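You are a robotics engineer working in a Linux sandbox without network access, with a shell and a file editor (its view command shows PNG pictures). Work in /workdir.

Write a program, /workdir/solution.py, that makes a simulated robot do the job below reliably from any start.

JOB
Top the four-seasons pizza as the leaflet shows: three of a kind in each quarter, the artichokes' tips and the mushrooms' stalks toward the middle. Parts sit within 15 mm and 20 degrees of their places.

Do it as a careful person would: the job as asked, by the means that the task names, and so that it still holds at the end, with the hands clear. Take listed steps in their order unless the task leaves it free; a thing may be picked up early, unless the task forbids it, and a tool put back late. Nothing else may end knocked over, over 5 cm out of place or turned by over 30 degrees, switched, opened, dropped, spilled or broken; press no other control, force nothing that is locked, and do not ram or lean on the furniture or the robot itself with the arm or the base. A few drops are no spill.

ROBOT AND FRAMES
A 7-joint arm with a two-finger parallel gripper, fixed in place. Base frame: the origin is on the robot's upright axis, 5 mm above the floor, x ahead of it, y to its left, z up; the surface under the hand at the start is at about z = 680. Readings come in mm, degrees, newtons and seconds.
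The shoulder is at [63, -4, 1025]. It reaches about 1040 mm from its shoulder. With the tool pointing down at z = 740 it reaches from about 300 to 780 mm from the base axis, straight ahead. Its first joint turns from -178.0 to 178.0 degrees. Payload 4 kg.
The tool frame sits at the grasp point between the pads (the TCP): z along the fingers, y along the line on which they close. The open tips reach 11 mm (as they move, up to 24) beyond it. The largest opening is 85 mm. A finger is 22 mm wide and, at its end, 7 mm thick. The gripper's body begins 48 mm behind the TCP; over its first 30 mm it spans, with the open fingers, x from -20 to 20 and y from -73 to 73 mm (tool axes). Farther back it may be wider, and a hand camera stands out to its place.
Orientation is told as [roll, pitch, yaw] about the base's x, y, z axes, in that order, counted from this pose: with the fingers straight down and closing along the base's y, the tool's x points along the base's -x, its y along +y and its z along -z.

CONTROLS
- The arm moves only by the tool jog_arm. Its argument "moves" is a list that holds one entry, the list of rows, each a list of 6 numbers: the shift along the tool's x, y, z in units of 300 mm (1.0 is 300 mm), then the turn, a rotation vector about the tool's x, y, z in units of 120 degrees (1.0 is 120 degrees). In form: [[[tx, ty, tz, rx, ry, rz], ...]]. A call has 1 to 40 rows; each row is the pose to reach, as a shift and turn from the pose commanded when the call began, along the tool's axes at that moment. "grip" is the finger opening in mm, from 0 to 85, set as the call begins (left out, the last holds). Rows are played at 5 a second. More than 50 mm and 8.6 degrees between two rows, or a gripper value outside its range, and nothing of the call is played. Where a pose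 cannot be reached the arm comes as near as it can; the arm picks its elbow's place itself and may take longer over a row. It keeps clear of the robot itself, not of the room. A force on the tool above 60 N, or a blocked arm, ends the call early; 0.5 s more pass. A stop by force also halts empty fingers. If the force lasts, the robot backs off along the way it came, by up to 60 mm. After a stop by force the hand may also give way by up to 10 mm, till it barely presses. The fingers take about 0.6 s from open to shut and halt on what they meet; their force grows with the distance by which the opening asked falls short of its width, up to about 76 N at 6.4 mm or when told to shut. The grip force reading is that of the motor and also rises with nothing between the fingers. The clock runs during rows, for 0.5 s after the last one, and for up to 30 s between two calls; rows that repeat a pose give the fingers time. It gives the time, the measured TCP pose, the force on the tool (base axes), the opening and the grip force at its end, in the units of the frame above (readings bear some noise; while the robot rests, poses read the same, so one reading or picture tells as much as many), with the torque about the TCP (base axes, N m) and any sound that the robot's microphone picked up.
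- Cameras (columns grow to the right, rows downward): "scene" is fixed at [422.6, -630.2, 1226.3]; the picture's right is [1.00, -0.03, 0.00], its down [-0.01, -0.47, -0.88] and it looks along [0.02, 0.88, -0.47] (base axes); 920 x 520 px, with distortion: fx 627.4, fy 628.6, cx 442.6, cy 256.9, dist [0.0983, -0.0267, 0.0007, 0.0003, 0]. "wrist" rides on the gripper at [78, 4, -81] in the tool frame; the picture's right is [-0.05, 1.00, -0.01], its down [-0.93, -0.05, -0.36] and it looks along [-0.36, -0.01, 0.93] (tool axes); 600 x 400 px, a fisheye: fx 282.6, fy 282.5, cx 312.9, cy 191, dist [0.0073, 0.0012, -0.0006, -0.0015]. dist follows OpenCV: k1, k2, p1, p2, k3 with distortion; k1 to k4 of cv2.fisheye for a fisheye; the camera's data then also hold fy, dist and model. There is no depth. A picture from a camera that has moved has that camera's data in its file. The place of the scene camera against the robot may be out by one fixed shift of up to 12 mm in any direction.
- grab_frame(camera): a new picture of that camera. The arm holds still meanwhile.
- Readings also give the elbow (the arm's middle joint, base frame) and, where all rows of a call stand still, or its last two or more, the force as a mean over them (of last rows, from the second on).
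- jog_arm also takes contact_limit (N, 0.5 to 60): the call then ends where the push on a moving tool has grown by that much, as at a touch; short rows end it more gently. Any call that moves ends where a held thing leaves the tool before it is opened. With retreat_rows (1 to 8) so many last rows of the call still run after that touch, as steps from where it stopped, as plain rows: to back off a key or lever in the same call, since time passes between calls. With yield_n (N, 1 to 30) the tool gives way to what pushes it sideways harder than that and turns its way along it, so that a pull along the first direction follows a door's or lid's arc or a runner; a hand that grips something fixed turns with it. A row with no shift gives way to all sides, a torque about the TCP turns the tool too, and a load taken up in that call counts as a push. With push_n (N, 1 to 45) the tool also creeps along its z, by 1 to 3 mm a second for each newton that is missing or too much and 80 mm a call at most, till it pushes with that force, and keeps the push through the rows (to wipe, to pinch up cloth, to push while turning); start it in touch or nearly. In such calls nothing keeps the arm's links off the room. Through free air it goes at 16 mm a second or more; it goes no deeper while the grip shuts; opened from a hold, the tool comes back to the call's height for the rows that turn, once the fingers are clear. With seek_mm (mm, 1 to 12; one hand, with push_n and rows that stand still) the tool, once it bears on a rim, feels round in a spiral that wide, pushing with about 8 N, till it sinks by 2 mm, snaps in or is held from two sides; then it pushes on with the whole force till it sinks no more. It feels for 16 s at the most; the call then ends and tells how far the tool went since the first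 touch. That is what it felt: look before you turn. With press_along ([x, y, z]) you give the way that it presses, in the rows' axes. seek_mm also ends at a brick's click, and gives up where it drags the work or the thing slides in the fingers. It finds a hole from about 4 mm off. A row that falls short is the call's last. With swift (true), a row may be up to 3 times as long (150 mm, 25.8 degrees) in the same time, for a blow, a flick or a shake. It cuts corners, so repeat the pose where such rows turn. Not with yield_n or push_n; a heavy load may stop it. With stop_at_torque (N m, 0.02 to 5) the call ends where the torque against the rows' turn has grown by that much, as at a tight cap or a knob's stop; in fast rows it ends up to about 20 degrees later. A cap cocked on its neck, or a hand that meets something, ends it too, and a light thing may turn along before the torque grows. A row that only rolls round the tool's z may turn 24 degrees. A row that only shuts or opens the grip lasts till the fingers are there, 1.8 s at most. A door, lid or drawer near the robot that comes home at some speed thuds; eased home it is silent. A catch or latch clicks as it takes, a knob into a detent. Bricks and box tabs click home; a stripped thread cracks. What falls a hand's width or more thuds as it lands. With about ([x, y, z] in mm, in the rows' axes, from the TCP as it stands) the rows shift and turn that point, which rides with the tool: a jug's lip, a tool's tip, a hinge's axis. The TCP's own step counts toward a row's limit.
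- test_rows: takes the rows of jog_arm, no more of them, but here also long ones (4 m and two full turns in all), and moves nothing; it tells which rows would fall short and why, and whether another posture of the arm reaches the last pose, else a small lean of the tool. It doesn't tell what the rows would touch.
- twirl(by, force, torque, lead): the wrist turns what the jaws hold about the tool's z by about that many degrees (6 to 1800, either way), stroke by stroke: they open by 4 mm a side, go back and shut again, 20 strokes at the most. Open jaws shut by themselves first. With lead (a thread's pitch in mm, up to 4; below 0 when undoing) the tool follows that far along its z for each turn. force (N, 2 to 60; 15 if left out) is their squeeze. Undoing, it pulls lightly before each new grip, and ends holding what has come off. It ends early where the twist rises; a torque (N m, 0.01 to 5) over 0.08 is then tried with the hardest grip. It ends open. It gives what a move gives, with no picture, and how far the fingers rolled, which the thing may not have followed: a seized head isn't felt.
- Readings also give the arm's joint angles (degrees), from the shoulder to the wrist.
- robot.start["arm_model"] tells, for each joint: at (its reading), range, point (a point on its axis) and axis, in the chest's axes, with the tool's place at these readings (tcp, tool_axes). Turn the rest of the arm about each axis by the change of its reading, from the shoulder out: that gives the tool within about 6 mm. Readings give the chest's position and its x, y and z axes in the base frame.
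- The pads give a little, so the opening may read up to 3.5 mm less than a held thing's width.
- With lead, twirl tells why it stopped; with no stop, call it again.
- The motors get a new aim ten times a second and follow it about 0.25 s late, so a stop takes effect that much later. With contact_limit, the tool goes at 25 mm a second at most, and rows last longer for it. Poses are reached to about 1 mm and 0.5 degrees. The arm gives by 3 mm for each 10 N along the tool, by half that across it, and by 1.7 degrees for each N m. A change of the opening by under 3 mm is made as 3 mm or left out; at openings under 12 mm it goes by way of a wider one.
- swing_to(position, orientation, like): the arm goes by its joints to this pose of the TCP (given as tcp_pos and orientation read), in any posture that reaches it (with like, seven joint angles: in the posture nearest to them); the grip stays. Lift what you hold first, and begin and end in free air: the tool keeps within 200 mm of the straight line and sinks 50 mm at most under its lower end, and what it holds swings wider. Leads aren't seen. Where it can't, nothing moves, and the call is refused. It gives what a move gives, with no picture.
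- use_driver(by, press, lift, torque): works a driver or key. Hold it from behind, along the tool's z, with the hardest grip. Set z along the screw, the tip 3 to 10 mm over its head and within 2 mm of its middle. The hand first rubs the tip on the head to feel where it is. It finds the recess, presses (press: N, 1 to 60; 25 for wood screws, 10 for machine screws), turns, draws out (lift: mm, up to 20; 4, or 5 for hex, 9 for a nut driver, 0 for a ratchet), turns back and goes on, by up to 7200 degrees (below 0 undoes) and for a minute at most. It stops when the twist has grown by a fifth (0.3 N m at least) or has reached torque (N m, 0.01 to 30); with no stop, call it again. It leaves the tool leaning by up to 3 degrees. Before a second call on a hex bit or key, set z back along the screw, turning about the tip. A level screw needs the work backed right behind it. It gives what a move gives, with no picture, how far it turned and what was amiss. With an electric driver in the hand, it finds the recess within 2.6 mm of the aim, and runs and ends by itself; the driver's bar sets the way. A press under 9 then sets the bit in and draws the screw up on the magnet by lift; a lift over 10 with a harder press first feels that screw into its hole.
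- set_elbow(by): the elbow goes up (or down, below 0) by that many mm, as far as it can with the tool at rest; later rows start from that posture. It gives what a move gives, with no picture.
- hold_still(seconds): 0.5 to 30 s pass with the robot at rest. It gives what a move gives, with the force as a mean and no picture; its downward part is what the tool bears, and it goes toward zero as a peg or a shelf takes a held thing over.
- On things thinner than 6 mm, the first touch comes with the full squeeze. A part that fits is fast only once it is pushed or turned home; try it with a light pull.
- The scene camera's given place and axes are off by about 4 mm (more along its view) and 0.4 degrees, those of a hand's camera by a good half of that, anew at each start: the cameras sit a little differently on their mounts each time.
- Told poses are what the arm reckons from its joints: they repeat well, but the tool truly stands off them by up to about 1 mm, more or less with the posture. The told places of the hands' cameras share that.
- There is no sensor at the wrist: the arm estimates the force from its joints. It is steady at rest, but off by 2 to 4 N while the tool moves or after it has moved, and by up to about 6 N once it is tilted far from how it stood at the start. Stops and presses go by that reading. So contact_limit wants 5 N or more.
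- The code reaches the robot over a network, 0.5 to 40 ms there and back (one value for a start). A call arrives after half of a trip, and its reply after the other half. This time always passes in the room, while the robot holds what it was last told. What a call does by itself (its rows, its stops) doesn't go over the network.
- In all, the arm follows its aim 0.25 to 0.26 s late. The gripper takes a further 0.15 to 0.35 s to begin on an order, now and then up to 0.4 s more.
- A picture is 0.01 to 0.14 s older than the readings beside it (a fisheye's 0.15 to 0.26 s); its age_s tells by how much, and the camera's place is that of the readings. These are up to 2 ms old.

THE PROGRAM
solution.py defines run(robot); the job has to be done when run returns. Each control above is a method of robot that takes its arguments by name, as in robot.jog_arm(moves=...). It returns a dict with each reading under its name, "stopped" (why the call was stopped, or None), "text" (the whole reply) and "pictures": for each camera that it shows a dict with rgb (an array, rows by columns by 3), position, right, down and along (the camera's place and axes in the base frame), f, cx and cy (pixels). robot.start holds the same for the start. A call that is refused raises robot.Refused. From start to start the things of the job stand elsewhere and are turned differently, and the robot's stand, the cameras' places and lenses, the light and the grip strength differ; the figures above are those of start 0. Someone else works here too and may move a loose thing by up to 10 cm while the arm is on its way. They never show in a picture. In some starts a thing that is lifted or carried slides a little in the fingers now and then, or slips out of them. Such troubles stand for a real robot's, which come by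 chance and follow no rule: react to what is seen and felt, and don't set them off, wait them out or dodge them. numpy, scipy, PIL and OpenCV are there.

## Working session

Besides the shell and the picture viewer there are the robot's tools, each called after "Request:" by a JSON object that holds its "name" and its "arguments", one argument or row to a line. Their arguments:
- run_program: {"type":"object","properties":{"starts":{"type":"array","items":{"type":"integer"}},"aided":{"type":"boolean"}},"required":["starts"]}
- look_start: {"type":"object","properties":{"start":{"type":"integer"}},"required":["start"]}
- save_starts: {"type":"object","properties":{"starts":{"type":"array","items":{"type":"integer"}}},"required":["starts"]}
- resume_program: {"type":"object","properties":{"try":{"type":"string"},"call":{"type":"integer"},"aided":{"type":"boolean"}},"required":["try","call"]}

Start 0 reads:
time: 0.0
tcp_pos: [383.6, 284.5, 964.8]
orientation: [0.0, 0.0, 0.0]
contact_force: [0.0, 0.0, 0.0]
moment: [0.0, 0.0, 0.0]
gripper_width: 85.1
grasp_force: 0.1
joint angles: [33.8, 21.6, -10.2, 95.8, 4.2, 63.0, 134.9]
elbow: [191.1, 81.0, 1416.1]
chest position: [-0.1, 0.0, 1024.9]
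chest axes: [[1.0, 0.0, 0.0], [0.0, 1.0, 0.0], [0.0, 0.0, 1.0]]
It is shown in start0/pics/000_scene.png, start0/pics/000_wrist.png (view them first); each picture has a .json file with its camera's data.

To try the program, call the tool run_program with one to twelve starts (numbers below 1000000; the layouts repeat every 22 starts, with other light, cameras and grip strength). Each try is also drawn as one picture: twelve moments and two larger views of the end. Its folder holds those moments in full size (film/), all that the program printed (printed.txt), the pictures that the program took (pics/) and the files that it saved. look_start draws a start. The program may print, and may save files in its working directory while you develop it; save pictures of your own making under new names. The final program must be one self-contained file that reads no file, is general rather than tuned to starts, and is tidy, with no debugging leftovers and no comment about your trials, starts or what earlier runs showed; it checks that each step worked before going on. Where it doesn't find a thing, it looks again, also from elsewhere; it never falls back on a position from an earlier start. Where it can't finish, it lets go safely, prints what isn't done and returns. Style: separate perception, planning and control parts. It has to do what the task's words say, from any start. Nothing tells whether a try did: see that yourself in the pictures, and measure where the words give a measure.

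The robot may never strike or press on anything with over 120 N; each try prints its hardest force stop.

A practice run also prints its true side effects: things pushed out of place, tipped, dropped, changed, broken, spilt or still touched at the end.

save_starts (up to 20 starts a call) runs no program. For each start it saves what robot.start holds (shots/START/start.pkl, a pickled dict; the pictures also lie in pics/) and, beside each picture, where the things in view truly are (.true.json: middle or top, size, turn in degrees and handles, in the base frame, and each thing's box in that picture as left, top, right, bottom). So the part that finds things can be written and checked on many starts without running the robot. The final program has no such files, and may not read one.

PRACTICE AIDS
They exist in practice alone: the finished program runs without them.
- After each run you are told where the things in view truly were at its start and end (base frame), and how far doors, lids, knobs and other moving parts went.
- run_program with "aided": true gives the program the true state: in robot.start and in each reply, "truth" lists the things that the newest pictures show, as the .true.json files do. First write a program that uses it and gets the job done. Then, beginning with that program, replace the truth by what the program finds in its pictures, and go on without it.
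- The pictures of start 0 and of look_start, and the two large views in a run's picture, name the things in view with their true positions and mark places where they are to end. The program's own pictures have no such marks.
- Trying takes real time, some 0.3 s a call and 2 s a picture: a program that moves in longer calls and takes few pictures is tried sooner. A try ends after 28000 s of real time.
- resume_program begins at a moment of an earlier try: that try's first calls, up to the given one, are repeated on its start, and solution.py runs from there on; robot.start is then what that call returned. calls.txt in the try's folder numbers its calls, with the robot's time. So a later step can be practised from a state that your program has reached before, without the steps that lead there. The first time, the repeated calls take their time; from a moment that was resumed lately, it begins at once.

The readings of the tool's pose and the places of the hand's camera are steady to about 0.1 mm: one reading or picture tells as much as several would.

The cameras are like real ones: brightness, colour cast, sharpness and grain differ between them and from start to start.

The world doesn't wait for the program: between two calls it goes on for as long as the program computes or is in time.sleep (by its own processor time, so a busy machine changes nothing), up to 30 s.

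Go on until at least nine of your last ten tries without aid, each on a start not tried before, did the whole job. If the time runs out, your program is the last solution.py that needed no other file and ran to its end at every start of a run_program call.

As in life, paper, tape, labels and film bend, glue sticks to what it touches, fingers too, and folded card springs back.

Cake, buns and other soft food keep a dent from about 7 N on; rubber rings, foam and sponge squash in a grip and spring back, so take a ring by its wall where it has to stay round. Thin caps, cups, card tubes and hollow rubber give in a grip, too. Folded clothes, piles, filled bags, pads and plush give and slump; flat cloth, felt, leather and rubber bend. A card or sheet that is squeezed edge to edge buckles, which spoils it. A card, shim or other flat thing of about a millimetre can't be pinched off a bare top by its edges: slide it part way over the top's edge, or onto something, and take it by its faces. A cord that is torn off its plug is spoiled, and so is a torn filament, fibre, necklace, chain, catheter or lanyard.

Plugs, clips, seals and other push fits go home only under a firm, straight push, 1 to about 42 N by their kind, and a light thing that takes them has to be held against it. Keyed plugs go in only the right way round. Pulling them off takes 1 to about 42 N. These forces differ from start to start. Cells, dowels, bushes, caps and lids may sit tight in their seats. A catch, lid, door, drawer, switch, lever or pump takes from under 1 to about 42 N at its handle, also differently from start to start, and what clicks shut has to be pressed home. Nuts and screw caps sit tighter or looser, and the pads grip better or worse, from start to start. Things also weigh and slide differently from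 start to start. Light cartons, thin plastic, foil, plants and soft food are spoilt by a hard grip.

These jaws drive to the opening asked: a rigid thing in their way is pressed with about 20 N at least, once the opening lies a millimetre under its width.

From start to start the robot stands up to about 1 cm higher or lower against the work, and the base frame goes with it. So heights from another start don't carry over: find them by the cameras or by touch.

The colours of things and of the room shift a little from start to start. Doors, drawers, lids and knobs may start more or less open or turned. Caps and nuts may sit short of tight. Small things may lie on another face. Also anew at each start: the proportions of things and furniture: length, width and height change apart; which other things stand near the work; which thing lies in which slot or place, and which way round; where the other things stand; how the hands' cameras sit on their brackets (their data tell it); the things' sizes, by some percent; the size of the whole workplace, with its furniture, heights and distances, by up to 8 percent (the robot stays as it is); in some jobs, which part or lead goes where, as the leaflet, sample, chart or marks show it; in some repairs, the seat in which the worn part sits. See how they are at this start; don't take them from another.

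```bash
cd /workdir; ls -laR . | head -50; cat start0/pics/*.json; nproc; python3 -c "import cv2,sys;print(cv2.__version__,sys.version)"; pip list 2>/dev/null
```

```text
.:
total 16
drwxr-xr-x  4 agent agent 4096 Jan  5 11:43 .
drwxr-xr-x 22 root  root  4096 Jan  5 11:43 ..
drwxr-xr-x  2 agent agent 4096 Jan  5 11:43 pics
drwxr-xr-x  3 agent agent 4096 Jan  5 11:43 start0

./pics:
total 8
drwxr-xr-x 2 agent agent 4096 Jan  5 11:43 .
drwxr-xr-x 4 agent agent 4096 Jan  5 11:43 ..

./start0:
total 12
drwxr-xr-x 3 agent agent 4096 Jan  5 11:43 .
drwxr-xr-x 4 agent agent 4096 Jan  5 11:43 ..
drwxr-xr-x 2 agent agent 4096 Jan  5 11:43 pics

./start0/pics:
total 1084
drwxr-xr-x 2 agent agent   4096 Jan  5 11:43 .
drwxr-xr-x 3 agent agent   4096 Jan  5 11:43 ..
-rw-r--r-- 1 agent agent    274 Jan  1  1970 000_scene.json
-rw-r--r-- 1 agent agent 711724 Jan  1  1970 000_scene.png
-rw-r--r-- 1 agent agent    274 Jan  1  1970 000_wrist.json
-rw-r--r-- 1 agent agent 379954 Jan  1  1970 000_wrist.png
{"position": [422.6, -630.2, 1226.3], "right": [0.9997, -0.0258, 0.0], "down": [-0.0122, -0.472, -0.8815], "along": [0.0227, 0.8812, -0.4722], "f": 627.4, "cx": 442.6, "cy": 256.9, "fy": 628.6, "dist": [0.0983, -0.0267, 0.0007, 0.0003, 0], "model": "radial", "age_s": 0.104}{"position": [305.8, 289.5, 1047.1], "right": [0.0489, 0.9988, 0.0125], "down": [0.9302, -0.0501, 0.3635], "along": [0.3637, -0.0061, -0.9315], "f": 282.6, "cx": 312.9, "cy": 191.0, "fy": 282.5, "dist": [0.0073, 0.0012, -0.0006, -0.0015], "model": "fisheye", "age_s": 0.225}2
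4.12.0 3.13.15 (main, Aug  5 2026, 12:25:43) [GCC 15.3.0]
```

View /workdir/start0/pics/000_scene.png

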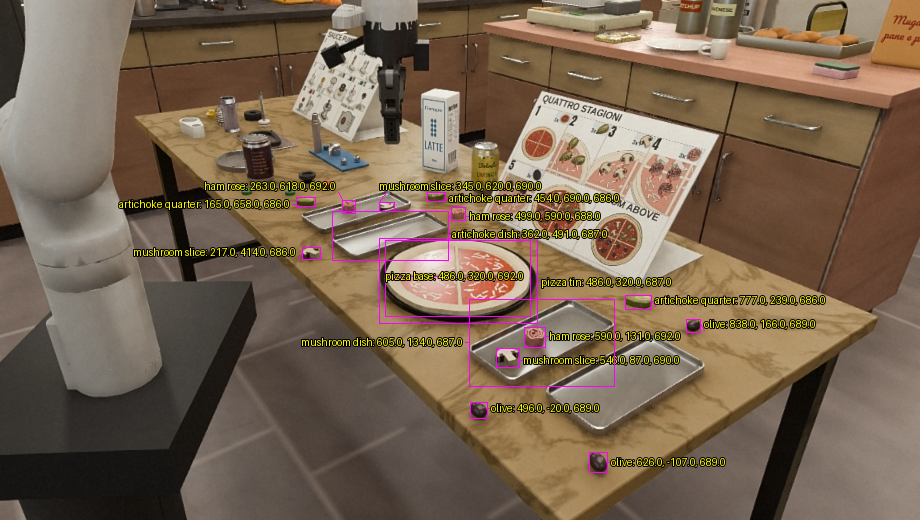

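View /workdir/start0/pics/000_wrist.png

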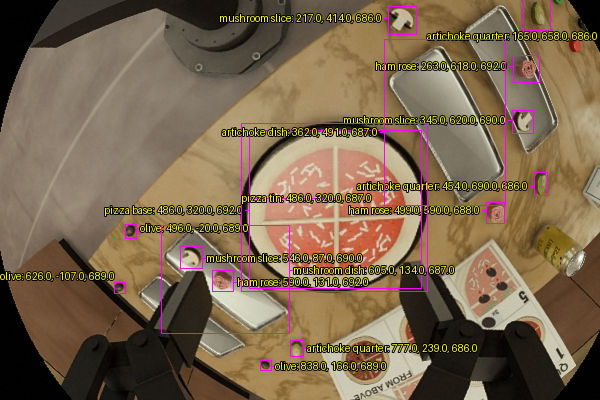

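Request:
{"name": "save_starts", "arguments": {
  "starts": [0,1,2,3,4,5,6,7,8,9,10,11,12,13,14,15,16,17,18,19]
}}

```text
shots/0: start.pkl, pics/000_scene.true.json, pics/000_wrist.true.json
shots/1: start.pkl, pics/000_scene.true.json, pics/000_wrist.true.json
shots/2: start.pkl, pics/000_scene.true.json, pics/000_wrist.true.json
shots/3: start.pkl, pics/000_scene.true.json, pics/000_wrist.true.json
shots/4: start.pkl, pics/000_scene.true.json, pics/000_wrist.true.json
shots/5: start.pkl, pics/000_scene.true.json, pics/000_wrist.true.json
shots/6: start.pkl, pics/000_scene.true.json, pics/000_wrist.true.json
shots/7: start.pkl, pics/000_scene.true.json, pics/000_wrist.true.json
shots/8: start.pkl, pics/000_scene.true.json, pics/000_wrist.true.json
shots/9: start.pkl, pics/000_scene.true.json, pics/000_wrist.true.json
shots/10: start.pkl, pics/000_scene.true.json, pics/000_wrist.true.json
shots/11: start.pkl, pics/000_scene.true.json, pics/000_wrist.true.json
shots/12: start.pkl, pics/000_scene.true.json, pics/000_wrist.true.json
shots/13: start.pkl, pics/000_scene.true.json, pics/000_wrist.true.json
shots/14: start.pkl, pics/000_scene.true.json, pics/000_wrist.true.json
shots/15: start.pkl, pics/000_scene.true.json, pics/000_wrist.true.json
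shots/16: start.pkl, pics/000_scene.true.json, pics/000_wrist.true.json
shots/17: start.pkl, pics/000_scene.true.json, pics/000_wrist.true.json
shots/18: start.pkl, pics/000_scene.true.json, pics/000_wrist.true.json
shots/19: start.pkl, pics/000_scene.true.json, pics/000_wrist.true.json
```

```bash
cd /workdir; ls -R shots/0; cat shots/0/pics/000_scene.true.json; echo; python3 -c "
import pickle
d=pickle.load(open('shots/0/start.pkl','rb'))
for k,v in d.items():
    if k=='pictures':
        for c,p in v.items(): print(c,{a:(b if a!='rgb' else b.shape) for a,b in p.items()})
    else: print(k,v)
"; python3 -c "
import pkgutil
print([m.name for m in pkgutil.iter_modules() if 'site-packages' in str(m.module_finder)])"; free -g; which gcc g++ cc clang
```

```text
shots/0:
pics
start.pkl

shots/0/pics:
000_scene.json
000_scene.png
000_scene.true.json
000_wrist.json
000_wrist.png
000_wrist.true.json
{"time_s": 0.0, "things": [{"name": "artichoke quarter", "centre": [165.0, 658.0, 686.0], "size": [39.0, 25.0, 12.0], "yaw": -177.0, "tilt": 0, "foot_top_z": [680.0, 692.0], "box": [296, 197, 315, 206]}, {"name": "artichoke quarter", "centre": [777.0, 239.0, 686.0], "size": [39.0, 25.0, 12.0], "yaw": 173.0, "tilt": 0, "foot_top_z": [680.0, 692.0], "box": [625, 295, 651, 309]}, {"name": "artichoke quarter", "centre": [454.0, 690.0, 686.0], "size": [39.0, 25.0, 12.0], "yaw": 10.0, "tilt": 0, "foot_top_z": [680.0, 692.0], "box": [427, 192, 445, 201]}, {"name": "mushroom slice", "centre": [546.0, 87.0, 690.0], "size": [32.0, 35.0, 12.0], "yaw": -70.0, "tilt": 1, "foot_top_z": [684.0, 696.0], "box": [496, 348, 519, 367]}, {"name": "mushroom slice", "centre": [345.0, 620.0, 690.0], "size": [32.0, 35.0, 12.0], "yaw": 133.0, "tilt": 1, "foot_top_z": [684.0, 696.0], "box": [379, 202, 394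, 211]}, {"name": "mushroom slice", "centre": [217.0, 414.0, 686.0], "size": [32.0, 35.0, 12.0], "yaw": -35.0, "tilt": 1, "foot_top_z": [680.0, 692.0], "box": [302, 247, 320, 259]}, {"name": "ham rose", "centre": [499.0, 590.0, 688.0], "size": [30.0, 30.0, 15.0], "yaw": 61.0, "tilt": 0, "foot_top_z": [680.0, 695.0], "box": [451, 207, 465, 220]}, {"name": "ham rose", "centre": [590.0, 131.0, 692.0], "size": [30.0, 30.0, 15.0], "yaw": -80.0, "tilt": 0, "foot_top_z": [684.0, 699.0], "box": [524, 327, 545, 347]}, {"name": "ham rose", "centre": [263.0, 618.0, 692.0], "size": [30.0, 30.0, 15.0], "yaw": -31.0, "tilt": 0, "foot_top_z": [684.0, 699.0], "box": [342, 200, 355, 213]}, {"name": "olive", "centre": [626.0, -107.0, 689.0], "size": [24.0, 17.0, 18.0], "yaw": 114.0, "tilt": 0, "foot_top_z": [680.0, 698.0], "box": [589, 452, 607, 472]}, {"name": "olive", "centre": [838.0, 166.0, 689.0], "size": [24.0, 17.0, 18.0], "yaw": -148.0, "tilt": 0, "foot_top_z": [680.0, 698.0], "box": [686, 319, 700, 332]}, {"name": "olive", "centre": [496.0, -20.0, 689.0], "size": [24.0, 17.0, 18.0], "yaw": 141.0, "tilt": 0, "foot_top_z": [680.0, 698.0], "box": [470, 402, 487, 418]}, {"name": "pizza base", "centre": [486.0, 320.0, 692.0], "size": [251.0, 251.0, 17.0], "yaw": -90.0, "tilt": 0, "foot_top_z": [684.0, 701.0], "box": [385, 240, 530, 316]}, {"name": "pizza tin", "centre": [486.0, 320.0, 687.0], "size": [273.0, 273.0, 14.0], "yaw": -90.0, "tilt": 0, "foot_top_z": [680.0, 694.0], "box": [379, 238, 537, 323]}, {"name": "artichoke dish", "centre": [362.0, 491.0, 687.0], "size": [95.0, 224.0, 14.0], "yaw": -55.0, "tilt": 0, "foot_top_z": [680.0, 694.0], "box": [332, 211, 448, 260]}, {"name": "mushroom dish", "centre": [605.0, 134.0, 687.0], "size": [95.0, 224.0, 14.0], "yaw": -53.0, "tilt":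 0, "foot_top_z": [680.0, 694.0], "box": [469, 299, 614, 386]}]}
stopped None
text time: 0.0
tcp_pos: [383.6, 284.5, 964.8]
orientation: [0.0, 0.0, 0.0]
contact_force: [0.0, 0.0, 0.0]
moment: [0.0, 0.0, 0.0]
gripper_width: 85.1
grasp_force: 0.1
joint angles: [33.8, 21.6, -10.2, 95.8, 4.2, 63.0, 134.9]
elbow: [191.1, 81.0, 1416.1]
chest position: [-0.1, 0.0, 1024.9]
chest axes: [[1.0, 0.0, 0.0], [0.0, 1.0, 0.0], [0.0, 0.0, 1.0]]
time 0.0
tcp_pos [383.6, 284.5, 964.8]
orientation [0.0, 0.0, 0.0]
contact_force [0.0, 0.0, 0.0]
moment [0.0, 0.0, 0.0]
gripper_width 85.1
grasp_force 0.1
joint angles [33.8, 21.6, -10.2, 95.8, 4.2, 63.0, 134.9]
elbow [191.1, 81.0, 1416.1]
chest position [-0.1, 0.0, 1024.9]
chest axes [[1.0, 0.0, 0.0], [0.0, 1.0, 0.0], [0.0, 0.0, 1.0]]
scene {'position': array([ 422.6, -630.2, 1226.3]), 'right': array([ 0.9997, -0.0258,  0.    ]), 'down': array([-0.0122, -0.472 , -0.8815]), 'along': array([ 0.0227,  0.8812, -0.4722]), 'f': 627.4, 'cx': 442.6, 'cy': 256.9, 'fy': 628.6, 'dist': array([ 0.0983, -0.0267,  0.0007,  0.0003,  0.    ]), 'model': 'radial', 'age_s': 0.104, 'rgb': (520, 920, 3)}
wrist {'position': array([ 305.8,  289.5, 1047.1]), 'right': array([0.0489, 0.9988, 0.0125]), 'down': array([ 0.9302, -0.0501,  0.3635]), 'along': array([ 0.3637, -0.0061, -0.9315]), 'f': 282.6, 'cx': 312.9, 'cy': 191.0, 'fy': 282.5, 'dist': array([ 0.0073,  0.0012, -0.0006, -0.0015]), 'model': 'fisheye', 'age_s': 0.225, 'rgb': (400, 600, 3)}
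arm_model {'at': [33.77, 21.59, -10.2, 95.77, 4.16, 63.01, 134.86], 'range': [[-175.0, 175.0], [-126.0, 126.0], [-175.0, 175.0], [2.0, 145.0], [-175.0, 175.0], [-117.0, 117.0], [-175.0, 175.0]], 'point': [[60.0, 0.0, -128.4], [63.0, -4.5, 0.0], [130.9, 33.3, 195.6], [190.9, 80.9, 391.6], [317.5, 217.3, 297.5], [383.9, 284.3, 249.4], [383.7, 284.5, 82.0]], 'axis': [[0.0, 0.0, 1.0], [-0.5558, 0.8313, 0.0], [-0.3059, -0.2046, -0.9298], [-0.6839, 0.7267, 0.0652], [-0.6282, -0.632, 0.4538], [-0.709, 0.7052, 0.0005], [0.0003, -0.0003, 1.0]], 'slides': [False, False, False, False, False, False, False], 'tcp': [383.7, 284.6, -60.1], 'tool_axes': [[-1.0, -0.0002, 0.0003], [-0.0002, 1.0, 0.0003], [-0.0003, 0.0003, -1.0]]}
['OpenGL', 'PIL', 'absl', 'etils', 'fsspec', 'glfw', 'importlib_resources', 'mujoco', 'numpy', 'scipy', 'typing_extensions', 'zipp']
               total        used        free      shared  buff/cache   available
Mem:               3           0           3           0           0           3
Swap:              0           0           0which: no gcc in (/usr/local/sbin:/usr/local/bin:/usr/sbin:/usr/bin:/sbin:/bin)
which: no g++ in (/usr/local/sbin:/usr/local/bin:/usr/sbin:/usr/bin:/sbin:/bin)
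which: no cc in (/usr/local/sbin:/usr/local/bin:/usr/sbin:/usr/bin:/sbin:/bin)
which: no clang in (/usr/local/sbin:/usr/local/bin:/usr/sbin:/usr/bin:/sbin:/bin)
```

View /workdir/shots/0/pics/000_scene.png

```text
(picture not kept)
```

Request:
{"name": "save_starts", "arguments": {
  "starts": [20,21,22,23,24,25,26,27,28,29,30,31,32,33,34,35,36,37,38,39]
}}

```text
shots/20: start.pkl, pics/000_scene.true.json, pics/000_wrist.true.json
shots/21: start.pkl, pics/000_scene.true.json, pics/000_wrist.true.json
shots/22: start.pkl, pics/000_scene.true.json, pics/000_wrist.true.json
shots/23: start.pkl, pics/000_scene.true.json, pics/000_wrist.true.json
shots/24: start.pkl, pics/000_scene.true.json, pics/000_wrist.true.json
shots/25: start.pkl, pics/000_scene.true.json, pics/000_wrist.true.json
shots/26: start.pkl, pics/000_scene.true.json, pics/000_wrist.true.json
shots/27: start.pkl, pics/000_scene.true.json, pics/000_wrist.true.json
shots/28: start.pkl, pics/000_scene.true.json, pics/000_wrist.true.json
shots/29: start.pkl, pics/000_scene.true.json, pics/000_wrist.true.json
shots/30: start.pkl, pics/000_scene.true.json, pics/000_wrist.true.json
shots/31: start.pkl, pics/000_scene.true.json, pics/000_wrist.true.json
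shots/32: start.pkl, pics/000_scene.true.json, pics/000_wrist.true.json
shots/33: start.pkl, pics/000_scene.true.json, pics/000_wrist.true.json
shots/34: start.pkl, pics/000_scene.true.json, pics/000_wrist.true.json
shots/35: start.pkl, pics/000_scene.true.json, pics/000_wrist.true.json
shots/36: start.pkl, pics/000_scene.true.json, pics/000_wrist.true.json
shots/37: start.pkl, pics/000_scene.true.json, pics/000_wrist.true.json
shots/38: start.pkl, pics/000_scene.true.json, pics/000_wrist.true.json
shots/39: start.pkl, pics/000_scene.true.json, pics/000_wrist.true.json
```

```bash
cd /workdir; mkdir -p dev view; cat > dev/mont.py <<'E'
import cv2,numpy as np,sys
def mont(ims,cols):
    h=max(i.shape[0] for i in ims);w=max(i.shape[1] for i in ims)
    rows=(len(ims)+cols-1)//cols
    o=np.zeros((rows*h,cols*w,3),np.uint8)
    for k,i in enumerate(ims):
        if i.ndim==2:i=cv2.cvtColor(i,cv2.COLOR_GRAY2BGR)
        o[k//cols*h:k//cols*h+i.shape[0],k%cols*w:k%cols*w+i.shape[1]]=i
    return o
def lab(i,t,s=0.6):
    i=np.ascontiguousarray(i).copy();cv2.putText(i,str(t),(3,int(24*s)),0,s,(0,0,0),3);cv2.putText(i,str(t),(3,int(24*s)),0,s,(0,255,255),1);return i
E
python3 - <<'E'
import sys;sys.path.insert(0,'dev')
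from mont import *
for g in range(4):
    cv2.imwrite(f'view/sc{g}.jpg',mont([lab(cv2.imread(f'shots/{s}/pics/000_scene.png'),s) for s in range(1+g*6,7+g*6)],2))
i=cv2.imread('shots/0/pics/000_scene.png')[80:300,470:730]
cv2.imwrite('view/l0.png',cv2.resize(i,None,fx=4,fy=4,interpolation=cv2.INTER_CUBIC))
E
```

```text
(no output)
```

View /workdir/view/l0.png

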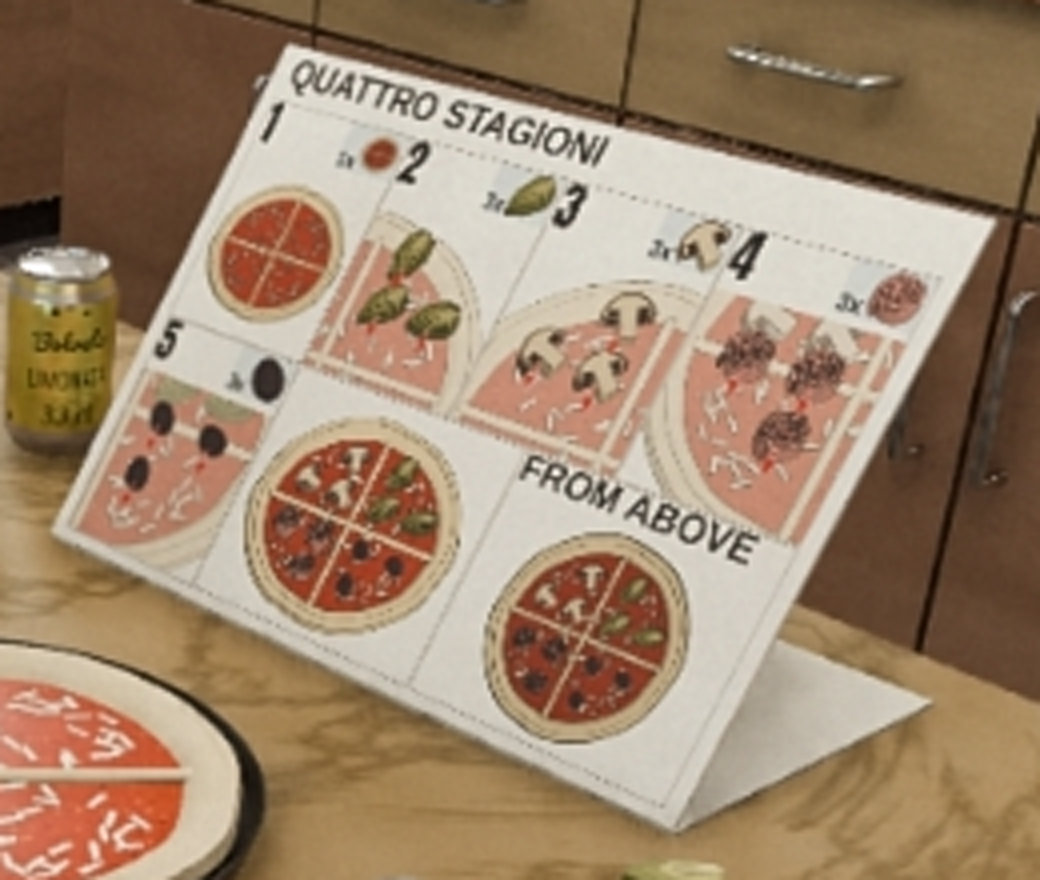

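View /workdir/view/sc0.jpg

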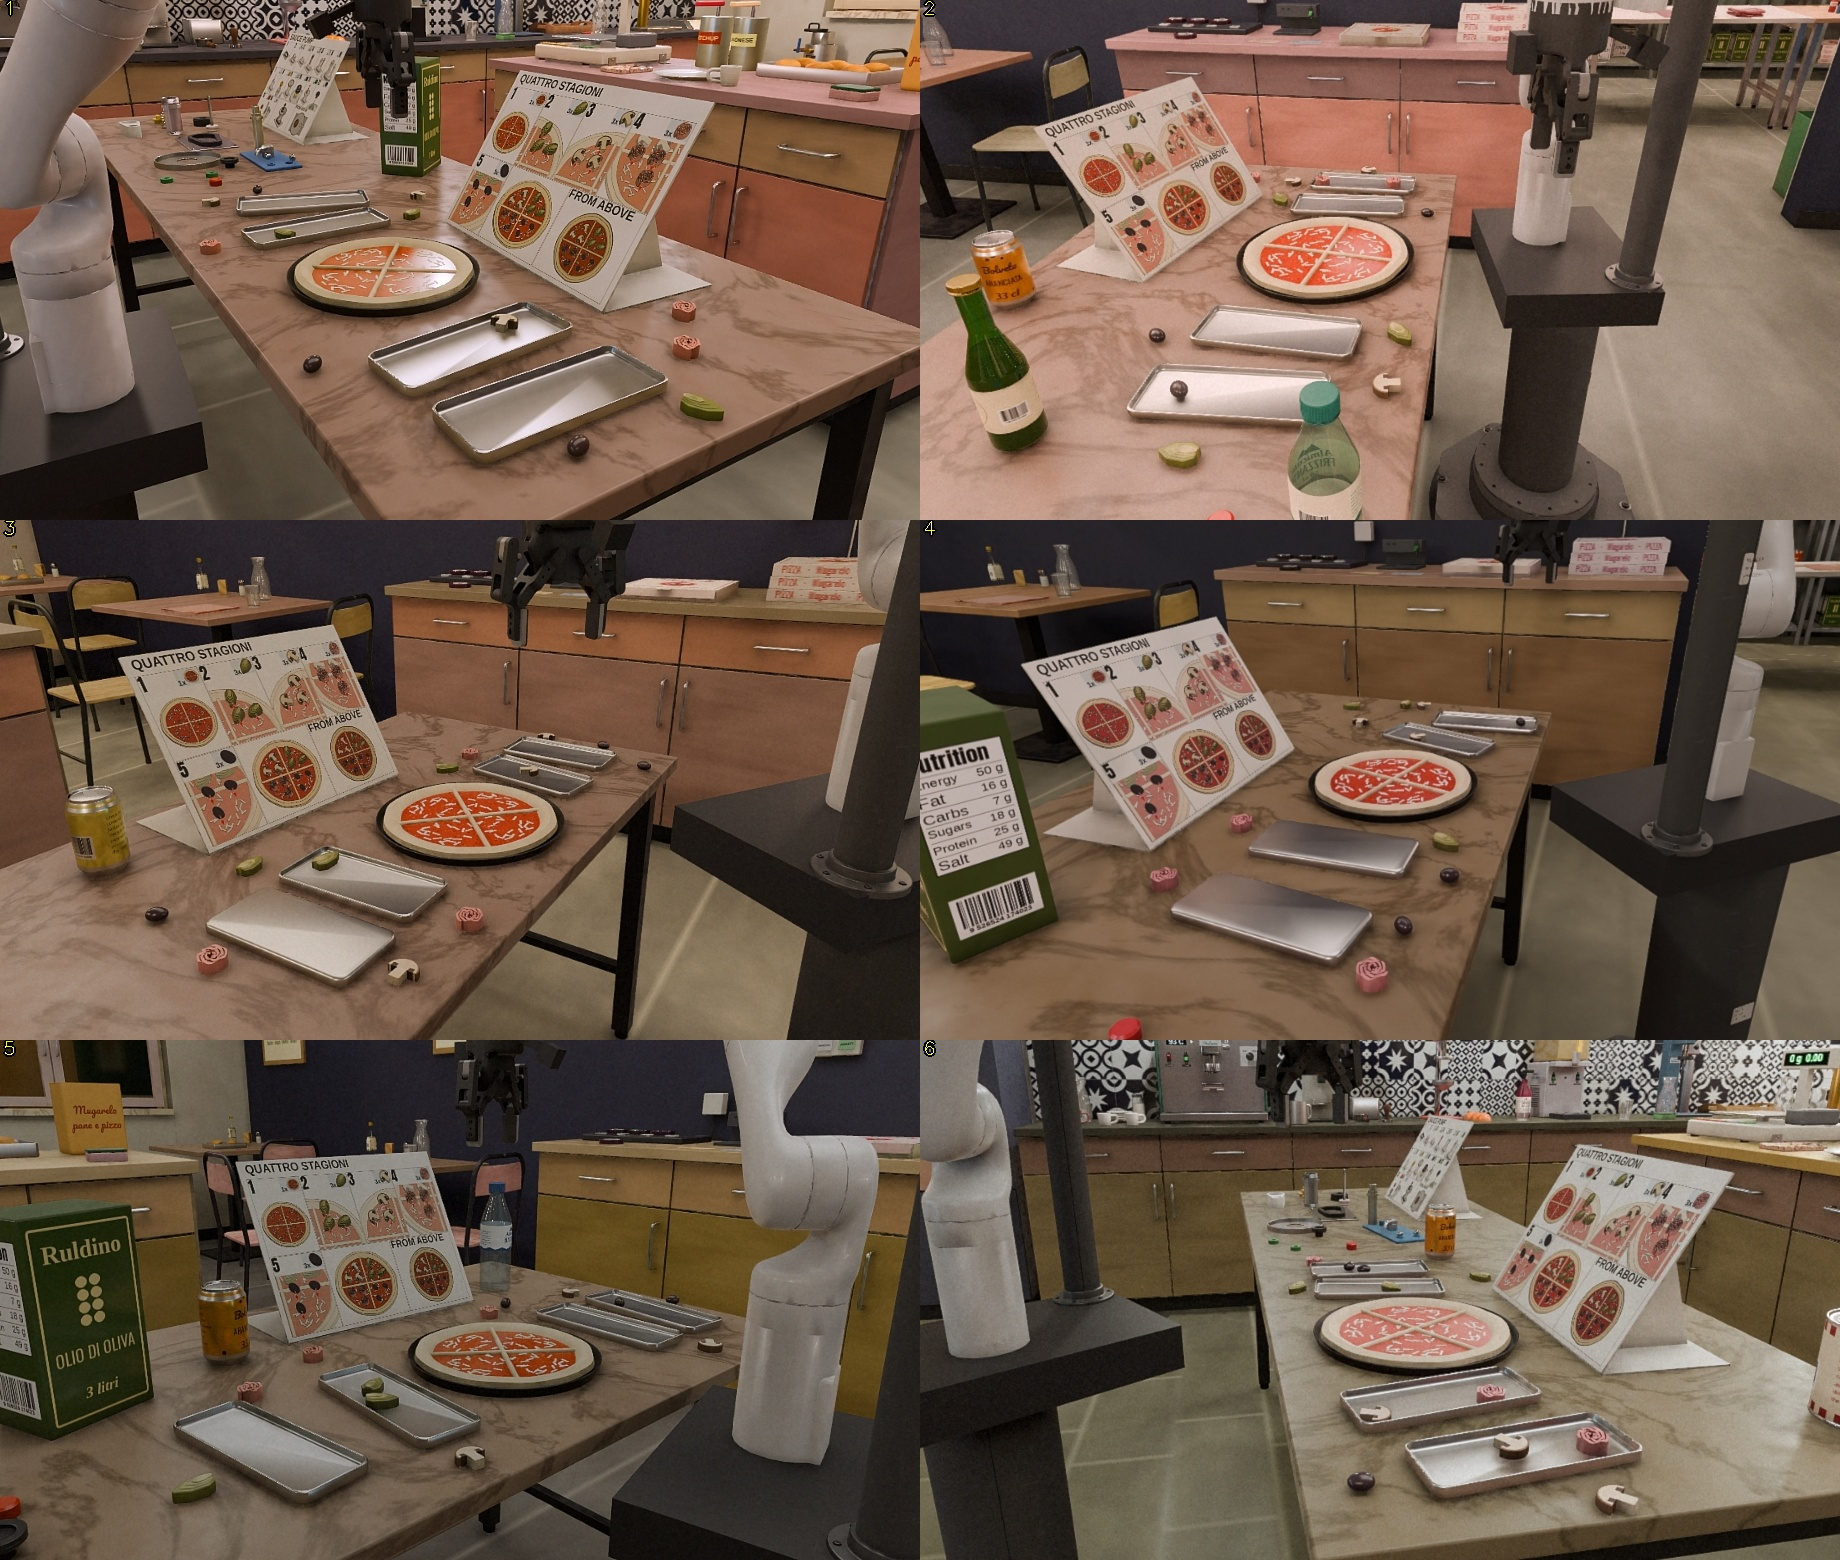

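View /workdir/view/sc1.jpg

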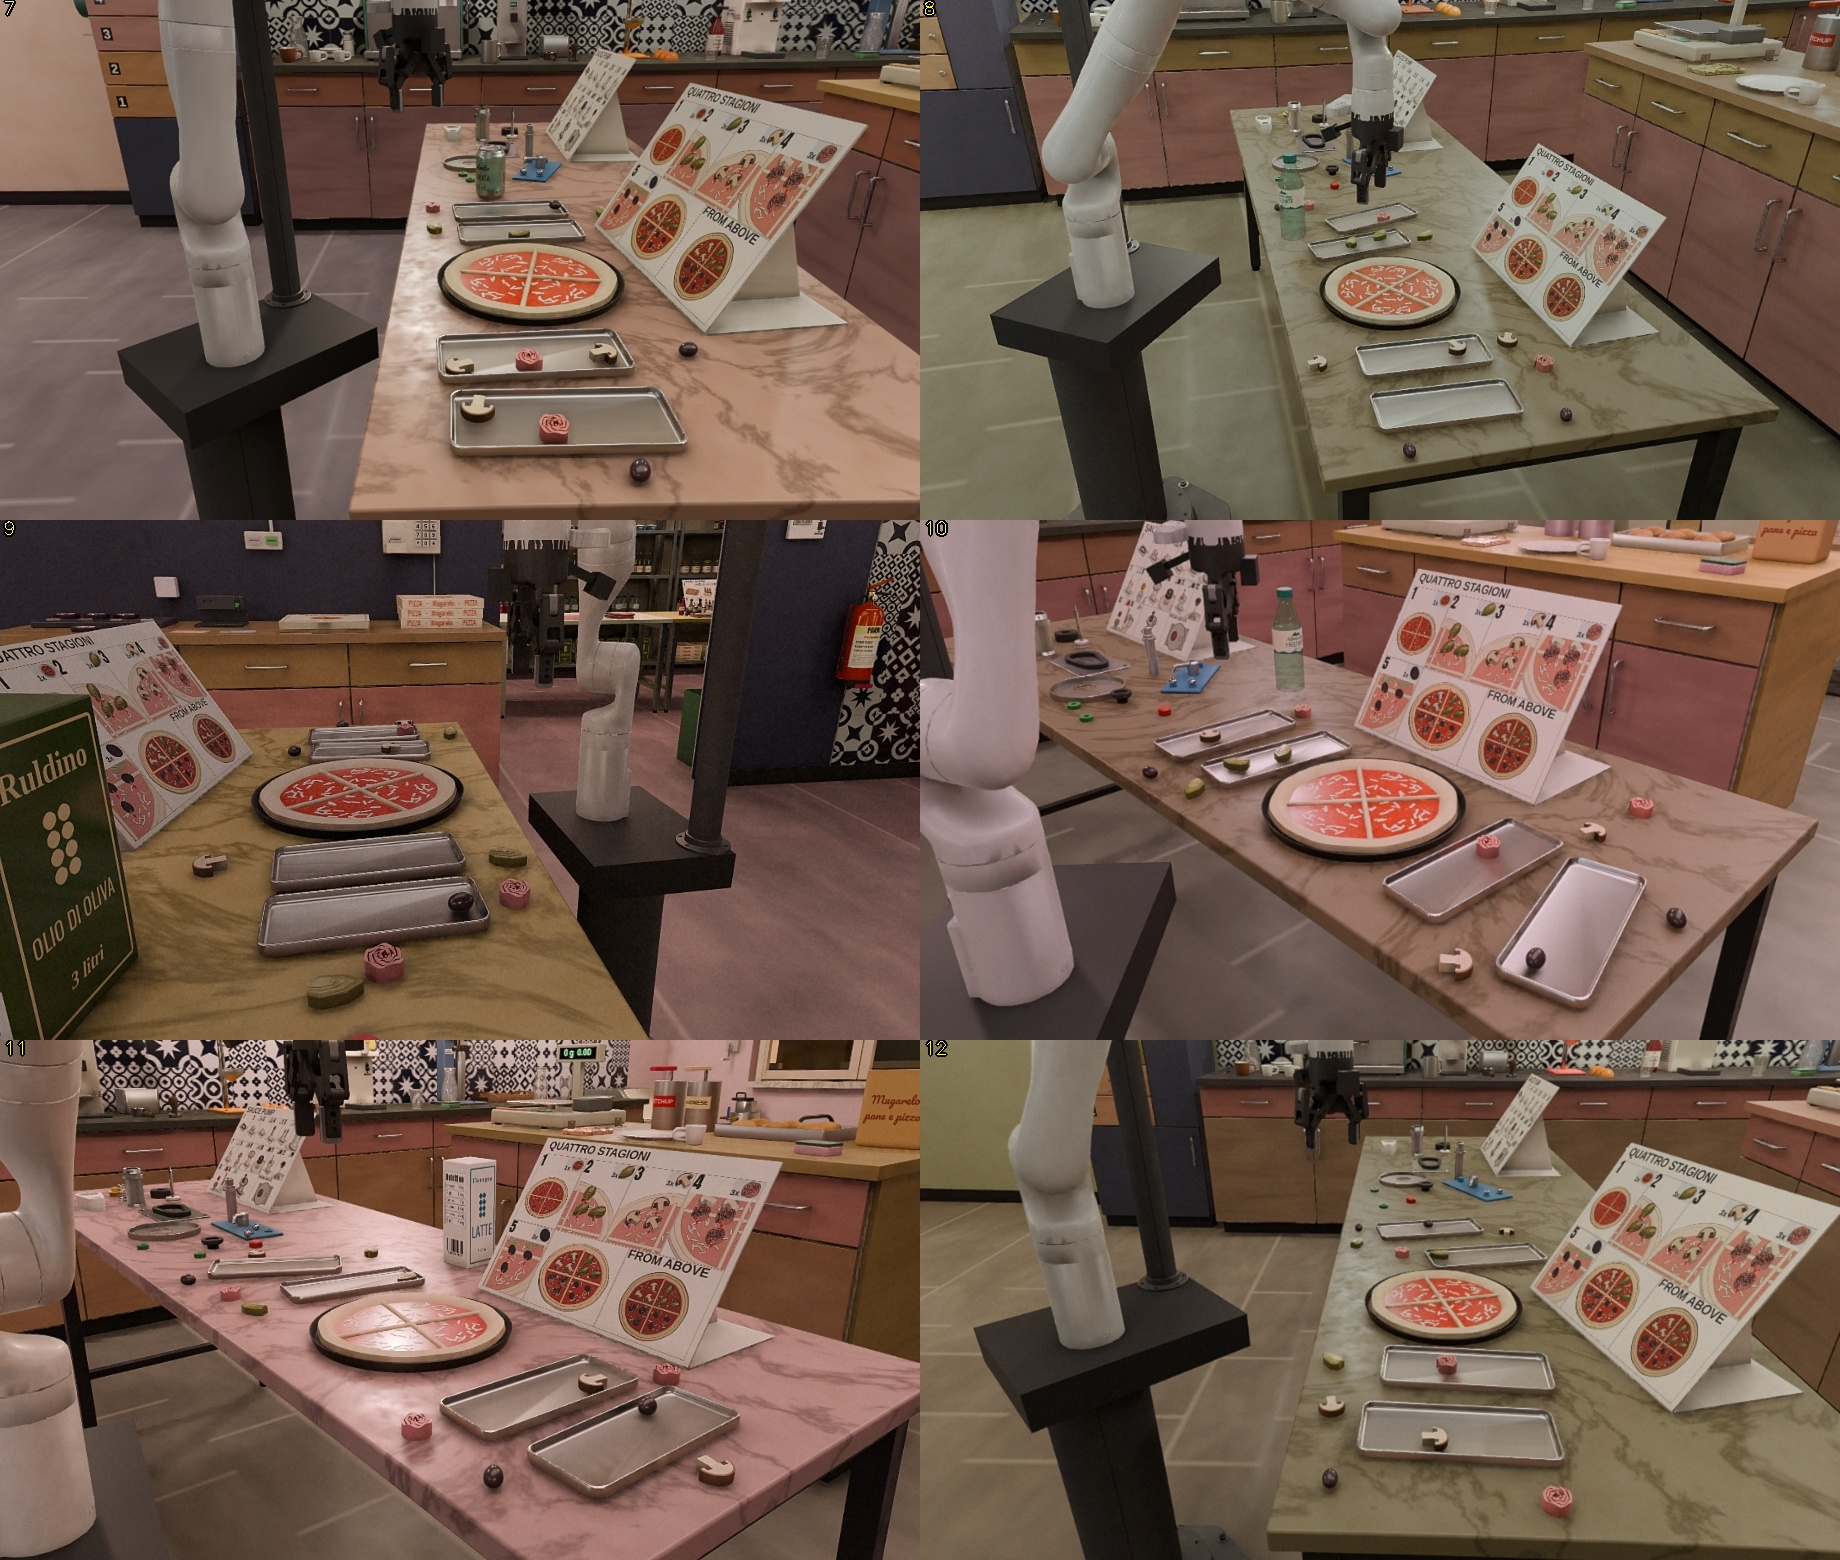

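```bash
cd /workdir; python3 - <<'E'
import json,pickle,numpy as np
for s in range(40):
    d=pickle.load(open(f'shots/{s}/start.pkl','rb'))
    T={}
    for c in('scene','wrist'):
        for t in json.load(open(f'shots/{s}/pics/000_{c}.true.json'))['things']:
            T[(t['name'],tuple(t['centre']))]=t
    T=list(T.values())
    pz=[t for t in T if t['name']=='pizza base'][0]
    parts=[t for t in T if t['name'] in('artichoke quarter','mushroom slice','ham rose','olive')]
    sz={t['name'][0]:[int(v) for v in t['size']] for t in parts}
    r=[np.hypot(*t['centre'][:2]) for t in parts]
    dp=[np.hypot(*(np.array(t['centre'])-pz['centre'])[:2]) for t in parts]
    print(s,[int(v) for v in d['tcp_pos']],d['orientation'][2],'pz',[int(v) for v in pz['centre']],int(pz['size'][0]),int(pz['size'][2]),pz['yaw'],len(parts),*sz.values(),'r',int(min(r)),int(max(r)),'dp',int(max(dp)),'tilt',[(t['name'][0],t['tilt']) for t in parts if t['tilt']>3])
print(set(t['name'] for t in T))
E
```

```text
0 [383, 284, 964] 0.0 pz [486, 320, 692] 251 17 -90.0 12 [39, 25, 12] [32, 35, 12] [30, 30, 15] [24, 17, 18] r 467 854 dp 466 tilt []
1 [452, 12, 1057] -0.1 pz [461, 58, 802] 266 18 -33.0 12 [42, 27, 13] [34, 37, 12] [32, 32, 16] [26, 18, 19] r 326 809 dp 557 tilt []Traceback (most recent call last):
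  File "<stdin>", line 9, in <module>
IndexError: list index out of range
```

```bash
cd /workdir; python3 - <<'E'
import sys,pickle;sys.path.insert(0,'dev')
from mont import *
cv2.imwrite(f'view/w.jpg',mont([lab(cv2.imread(f'shots/{s}/pics/000_wrist.png'),s) for s in range(13,22)],3))
for s in range(0,24):
    d=pickle.load(open(f'shots/{s}/start.pkl','rb'));w=d['pictures']['wrist']
    print(s,np.round(w['position']-d['tcp_pos']),w['along'],w['f'],w['rgb'].shape[:2],w['model'],d['joint angles'])
E
```

```text
0 [-78.   5.  82.] [ 0.3637 -0.0061 -0.9315] 282.6 (400, 600) fisheye [33.8, 21.6, -10.2, 95.8, 4.2, 63.0, 134.9]
1 [-77.  -3.  84.] [ 0.4948 -0.0258 -0.8686] 302.1 (400, 600) fisheye [-48.7, 37.3, -89.2, 89.5, 37.4, 89.8, 139.6]
2 [-77.  -5.  86.] [ 0.4077 -0.0631 -0.9109] 305.9 (400, 600) fisheye [68.2, 18.5, -6.9, 83.8, 2.3, 77.7, 104.8]
3 [-77.   0.  85.] [ 0.3984  0.011  -0.9172] 283.3 (400, 600) fisheye [76.8, 19.5, -0.6, 94.8, 0.3, 65.7, 102.6]
4 [-75.   1.  81.] [ 0.483   0.0711 -0.8727] 287.1 (400, 600) fisheye [-28.8, 25.2, -63.6, 91.3, 23.0, 78.0, 142.5]
5 [-73.  -3.  82.] [ 0.3935 -0.0601 -0.9174] 281.4 (400, 600) fisheye [121.0, -44.1, 80.1, 90.9, 43.6, 96.1, 141.1]
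6 [-81.   0.  87.] [ 0.3676  0.0648 -0.9277] 299.9 (400, 600) fisheye [50.8, 16.7, -1.8, 90.4, 0.5, 73.0, 127.2]
7 [-80.  -1.  83.] [ 0.4418  0.0376 -0.8964] 283.4 (400, 600) fisheye [74.1, 5.8, -1.2, 86.7, 0.1, 87.5, 104.8]
8 [-79.   4.  83.] [ 0.4319  0.053  -0.9003] 298.8 (400, 600) fisheye [14.6, 34.1, -25.1, 85.9, 15.5, 63.4, 137.2]
9 [-80.  -4.  84.] [ 0.4626 -0.057  -0.8847] 314.2 (400, 600) fisheye [52.4, 15.0, 0.7, 82.7, -0.2, 82.4, 128.2]
10 [-77.  -1.  83.] [ 0.4467  0.0363 -0.894 ] 297.5 (400, 600) fisheye [64.5, 19.2, -1.7, 91.5, 0.6, 69.2, 113.7]
11 [-78.  -3.  82.] [ 0.4197 -0.0223 -0.9074] 285.6 (400, 600) fisheye [110.0, -28.4, 70.0, 91.2, 27.0, 98.4, 141.8]
12 [-77.   4.  81.] [ 0.4753  0.0596 -0.8778] 308.5 (400, 600) fisheye [76.9, 21.4, -4.9, 89.3, 1.9, 69.5, 97.9]
13 [-75.   3.  86.] [ 0.4228  0.0466 -0.905 ] 293.6 (400, 600) fisheye [-22.6, 37.1, -54.5, 82.3, 30.4, 76.1, 146.3]
14 [-81.   1.  83.] [ 0.4373 -0.0067 -0.8993] 285.5 (400, 600) fisheye [-22.4, 35.4, -54.5, 78.7, 28.6, 80.2, 148.3]
15 [-73.  -4.  85.] [ 0.3635  0.0185 -0.9315] 281.9 (400, 600) fisheye [-75.8, 16.0, 20.0, 79.8, -5.4, 85.2, -84.4]
16 [-77.  -2.  85.] [ 0.4644 -0.0144 -0.8855] 267.5 (400, 600) fisheye [47.1, 2.5, -0.1, 90.5, -0.1, 86.8, 132.7]
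17 [-73.   3.  83.] [ 0.498  -0.0572 -0.8653] 308.4 (400, 600) fisheye [72.2, 21.6, -1.8, 91.1, 0.7, 67.3, 105.8]
18 [-81.  -5.  85.] [ 0.438   0.0032 -0.8989] 296.0 (400, 600) fisheye [-24.2, 37.4, -54.0, 83.4, 30.6, 74.7, 147.7]
19 [-76.   7.  82.] [ 0.4481 -0.0452 -0.8928] 288.7 (400, 600) fisheye [-48.8, 14.7, 4.7, 80.9, -1.2, 84.5, -126.5]
20 [-81.   6.  84.] [ 0.4233 -0.0277 -0.9056] 280.9 (400, 600) fisheye [3.3, 43.9, 42.5, 74.4, -29.4, 72.7, -140.3]
21 [-82.   3.  85.] [ 0.3498 -0.0409 -0.9359] 280.7 (400, 600) fisheye [41.9, 26.9, -8.2, 89.1, 4.1, 64.3, 129.0]
22 [-75.  -1.  83.] [ 0.3815  0.05   -0.923 ] 281.3 (400, 600) fisheye [50.3, 18.0, -5.5, 103.1, 2.0, 59.0, 123.4]
23 [-80.   0.  83.] [ 0.4499 -0.0521 -0.8916] 297.6 (400, 600) fisheye [-35.0, 39.3, -72.6, 77.6, 37.3, 88.8, 146.2]
```

View /workdir/view/w.jpg

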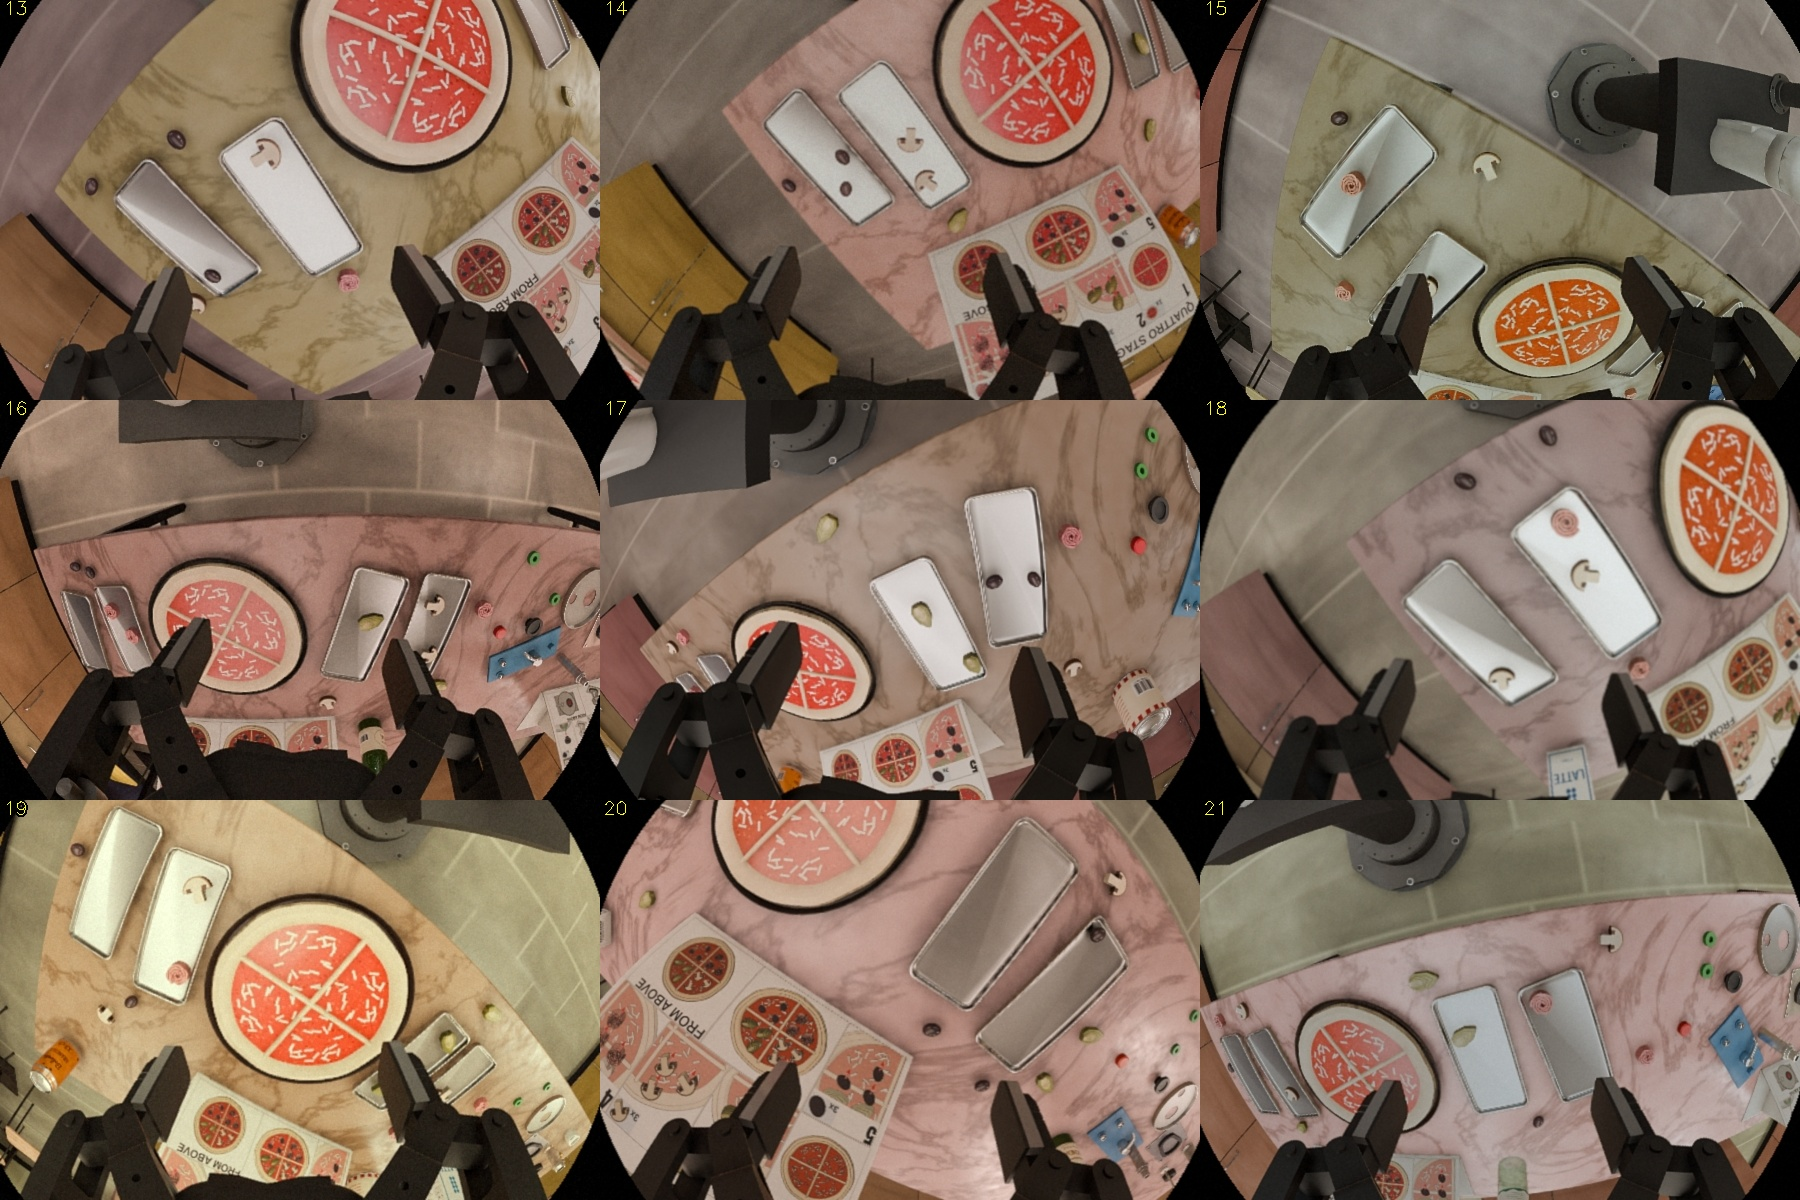

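Request:
{"name": "look_start", "arguments": {
  "start": 10
}}

```text
time: 0.0
tcp_pos: [236.1, 395.1, 1001.4]
orientation: [0.1, 0.0, 0.0]
contact_force: [0.0, 0.0, 0.0]
moment: [0.0, 0.0, 0.0]
gripper_width: 85.1
grasp_force: 0.0
joint angles: [64.5, 19.2, -1.7, 91.5, 0.6, 69.2, 113.7]
elbow: [124.1, 123.2, 1422.0]
chest position: [0.1, 0.1, 1024.9]
chest axes: [[1.0, 0.0003, 0.0], [-0.0003, 1.0, 0.0], [0.0, 0.0, 1.0]]
pictures: runs/003_start10/pics/000_scene.png, runs/003_start10/pics/000_wrist.png
```

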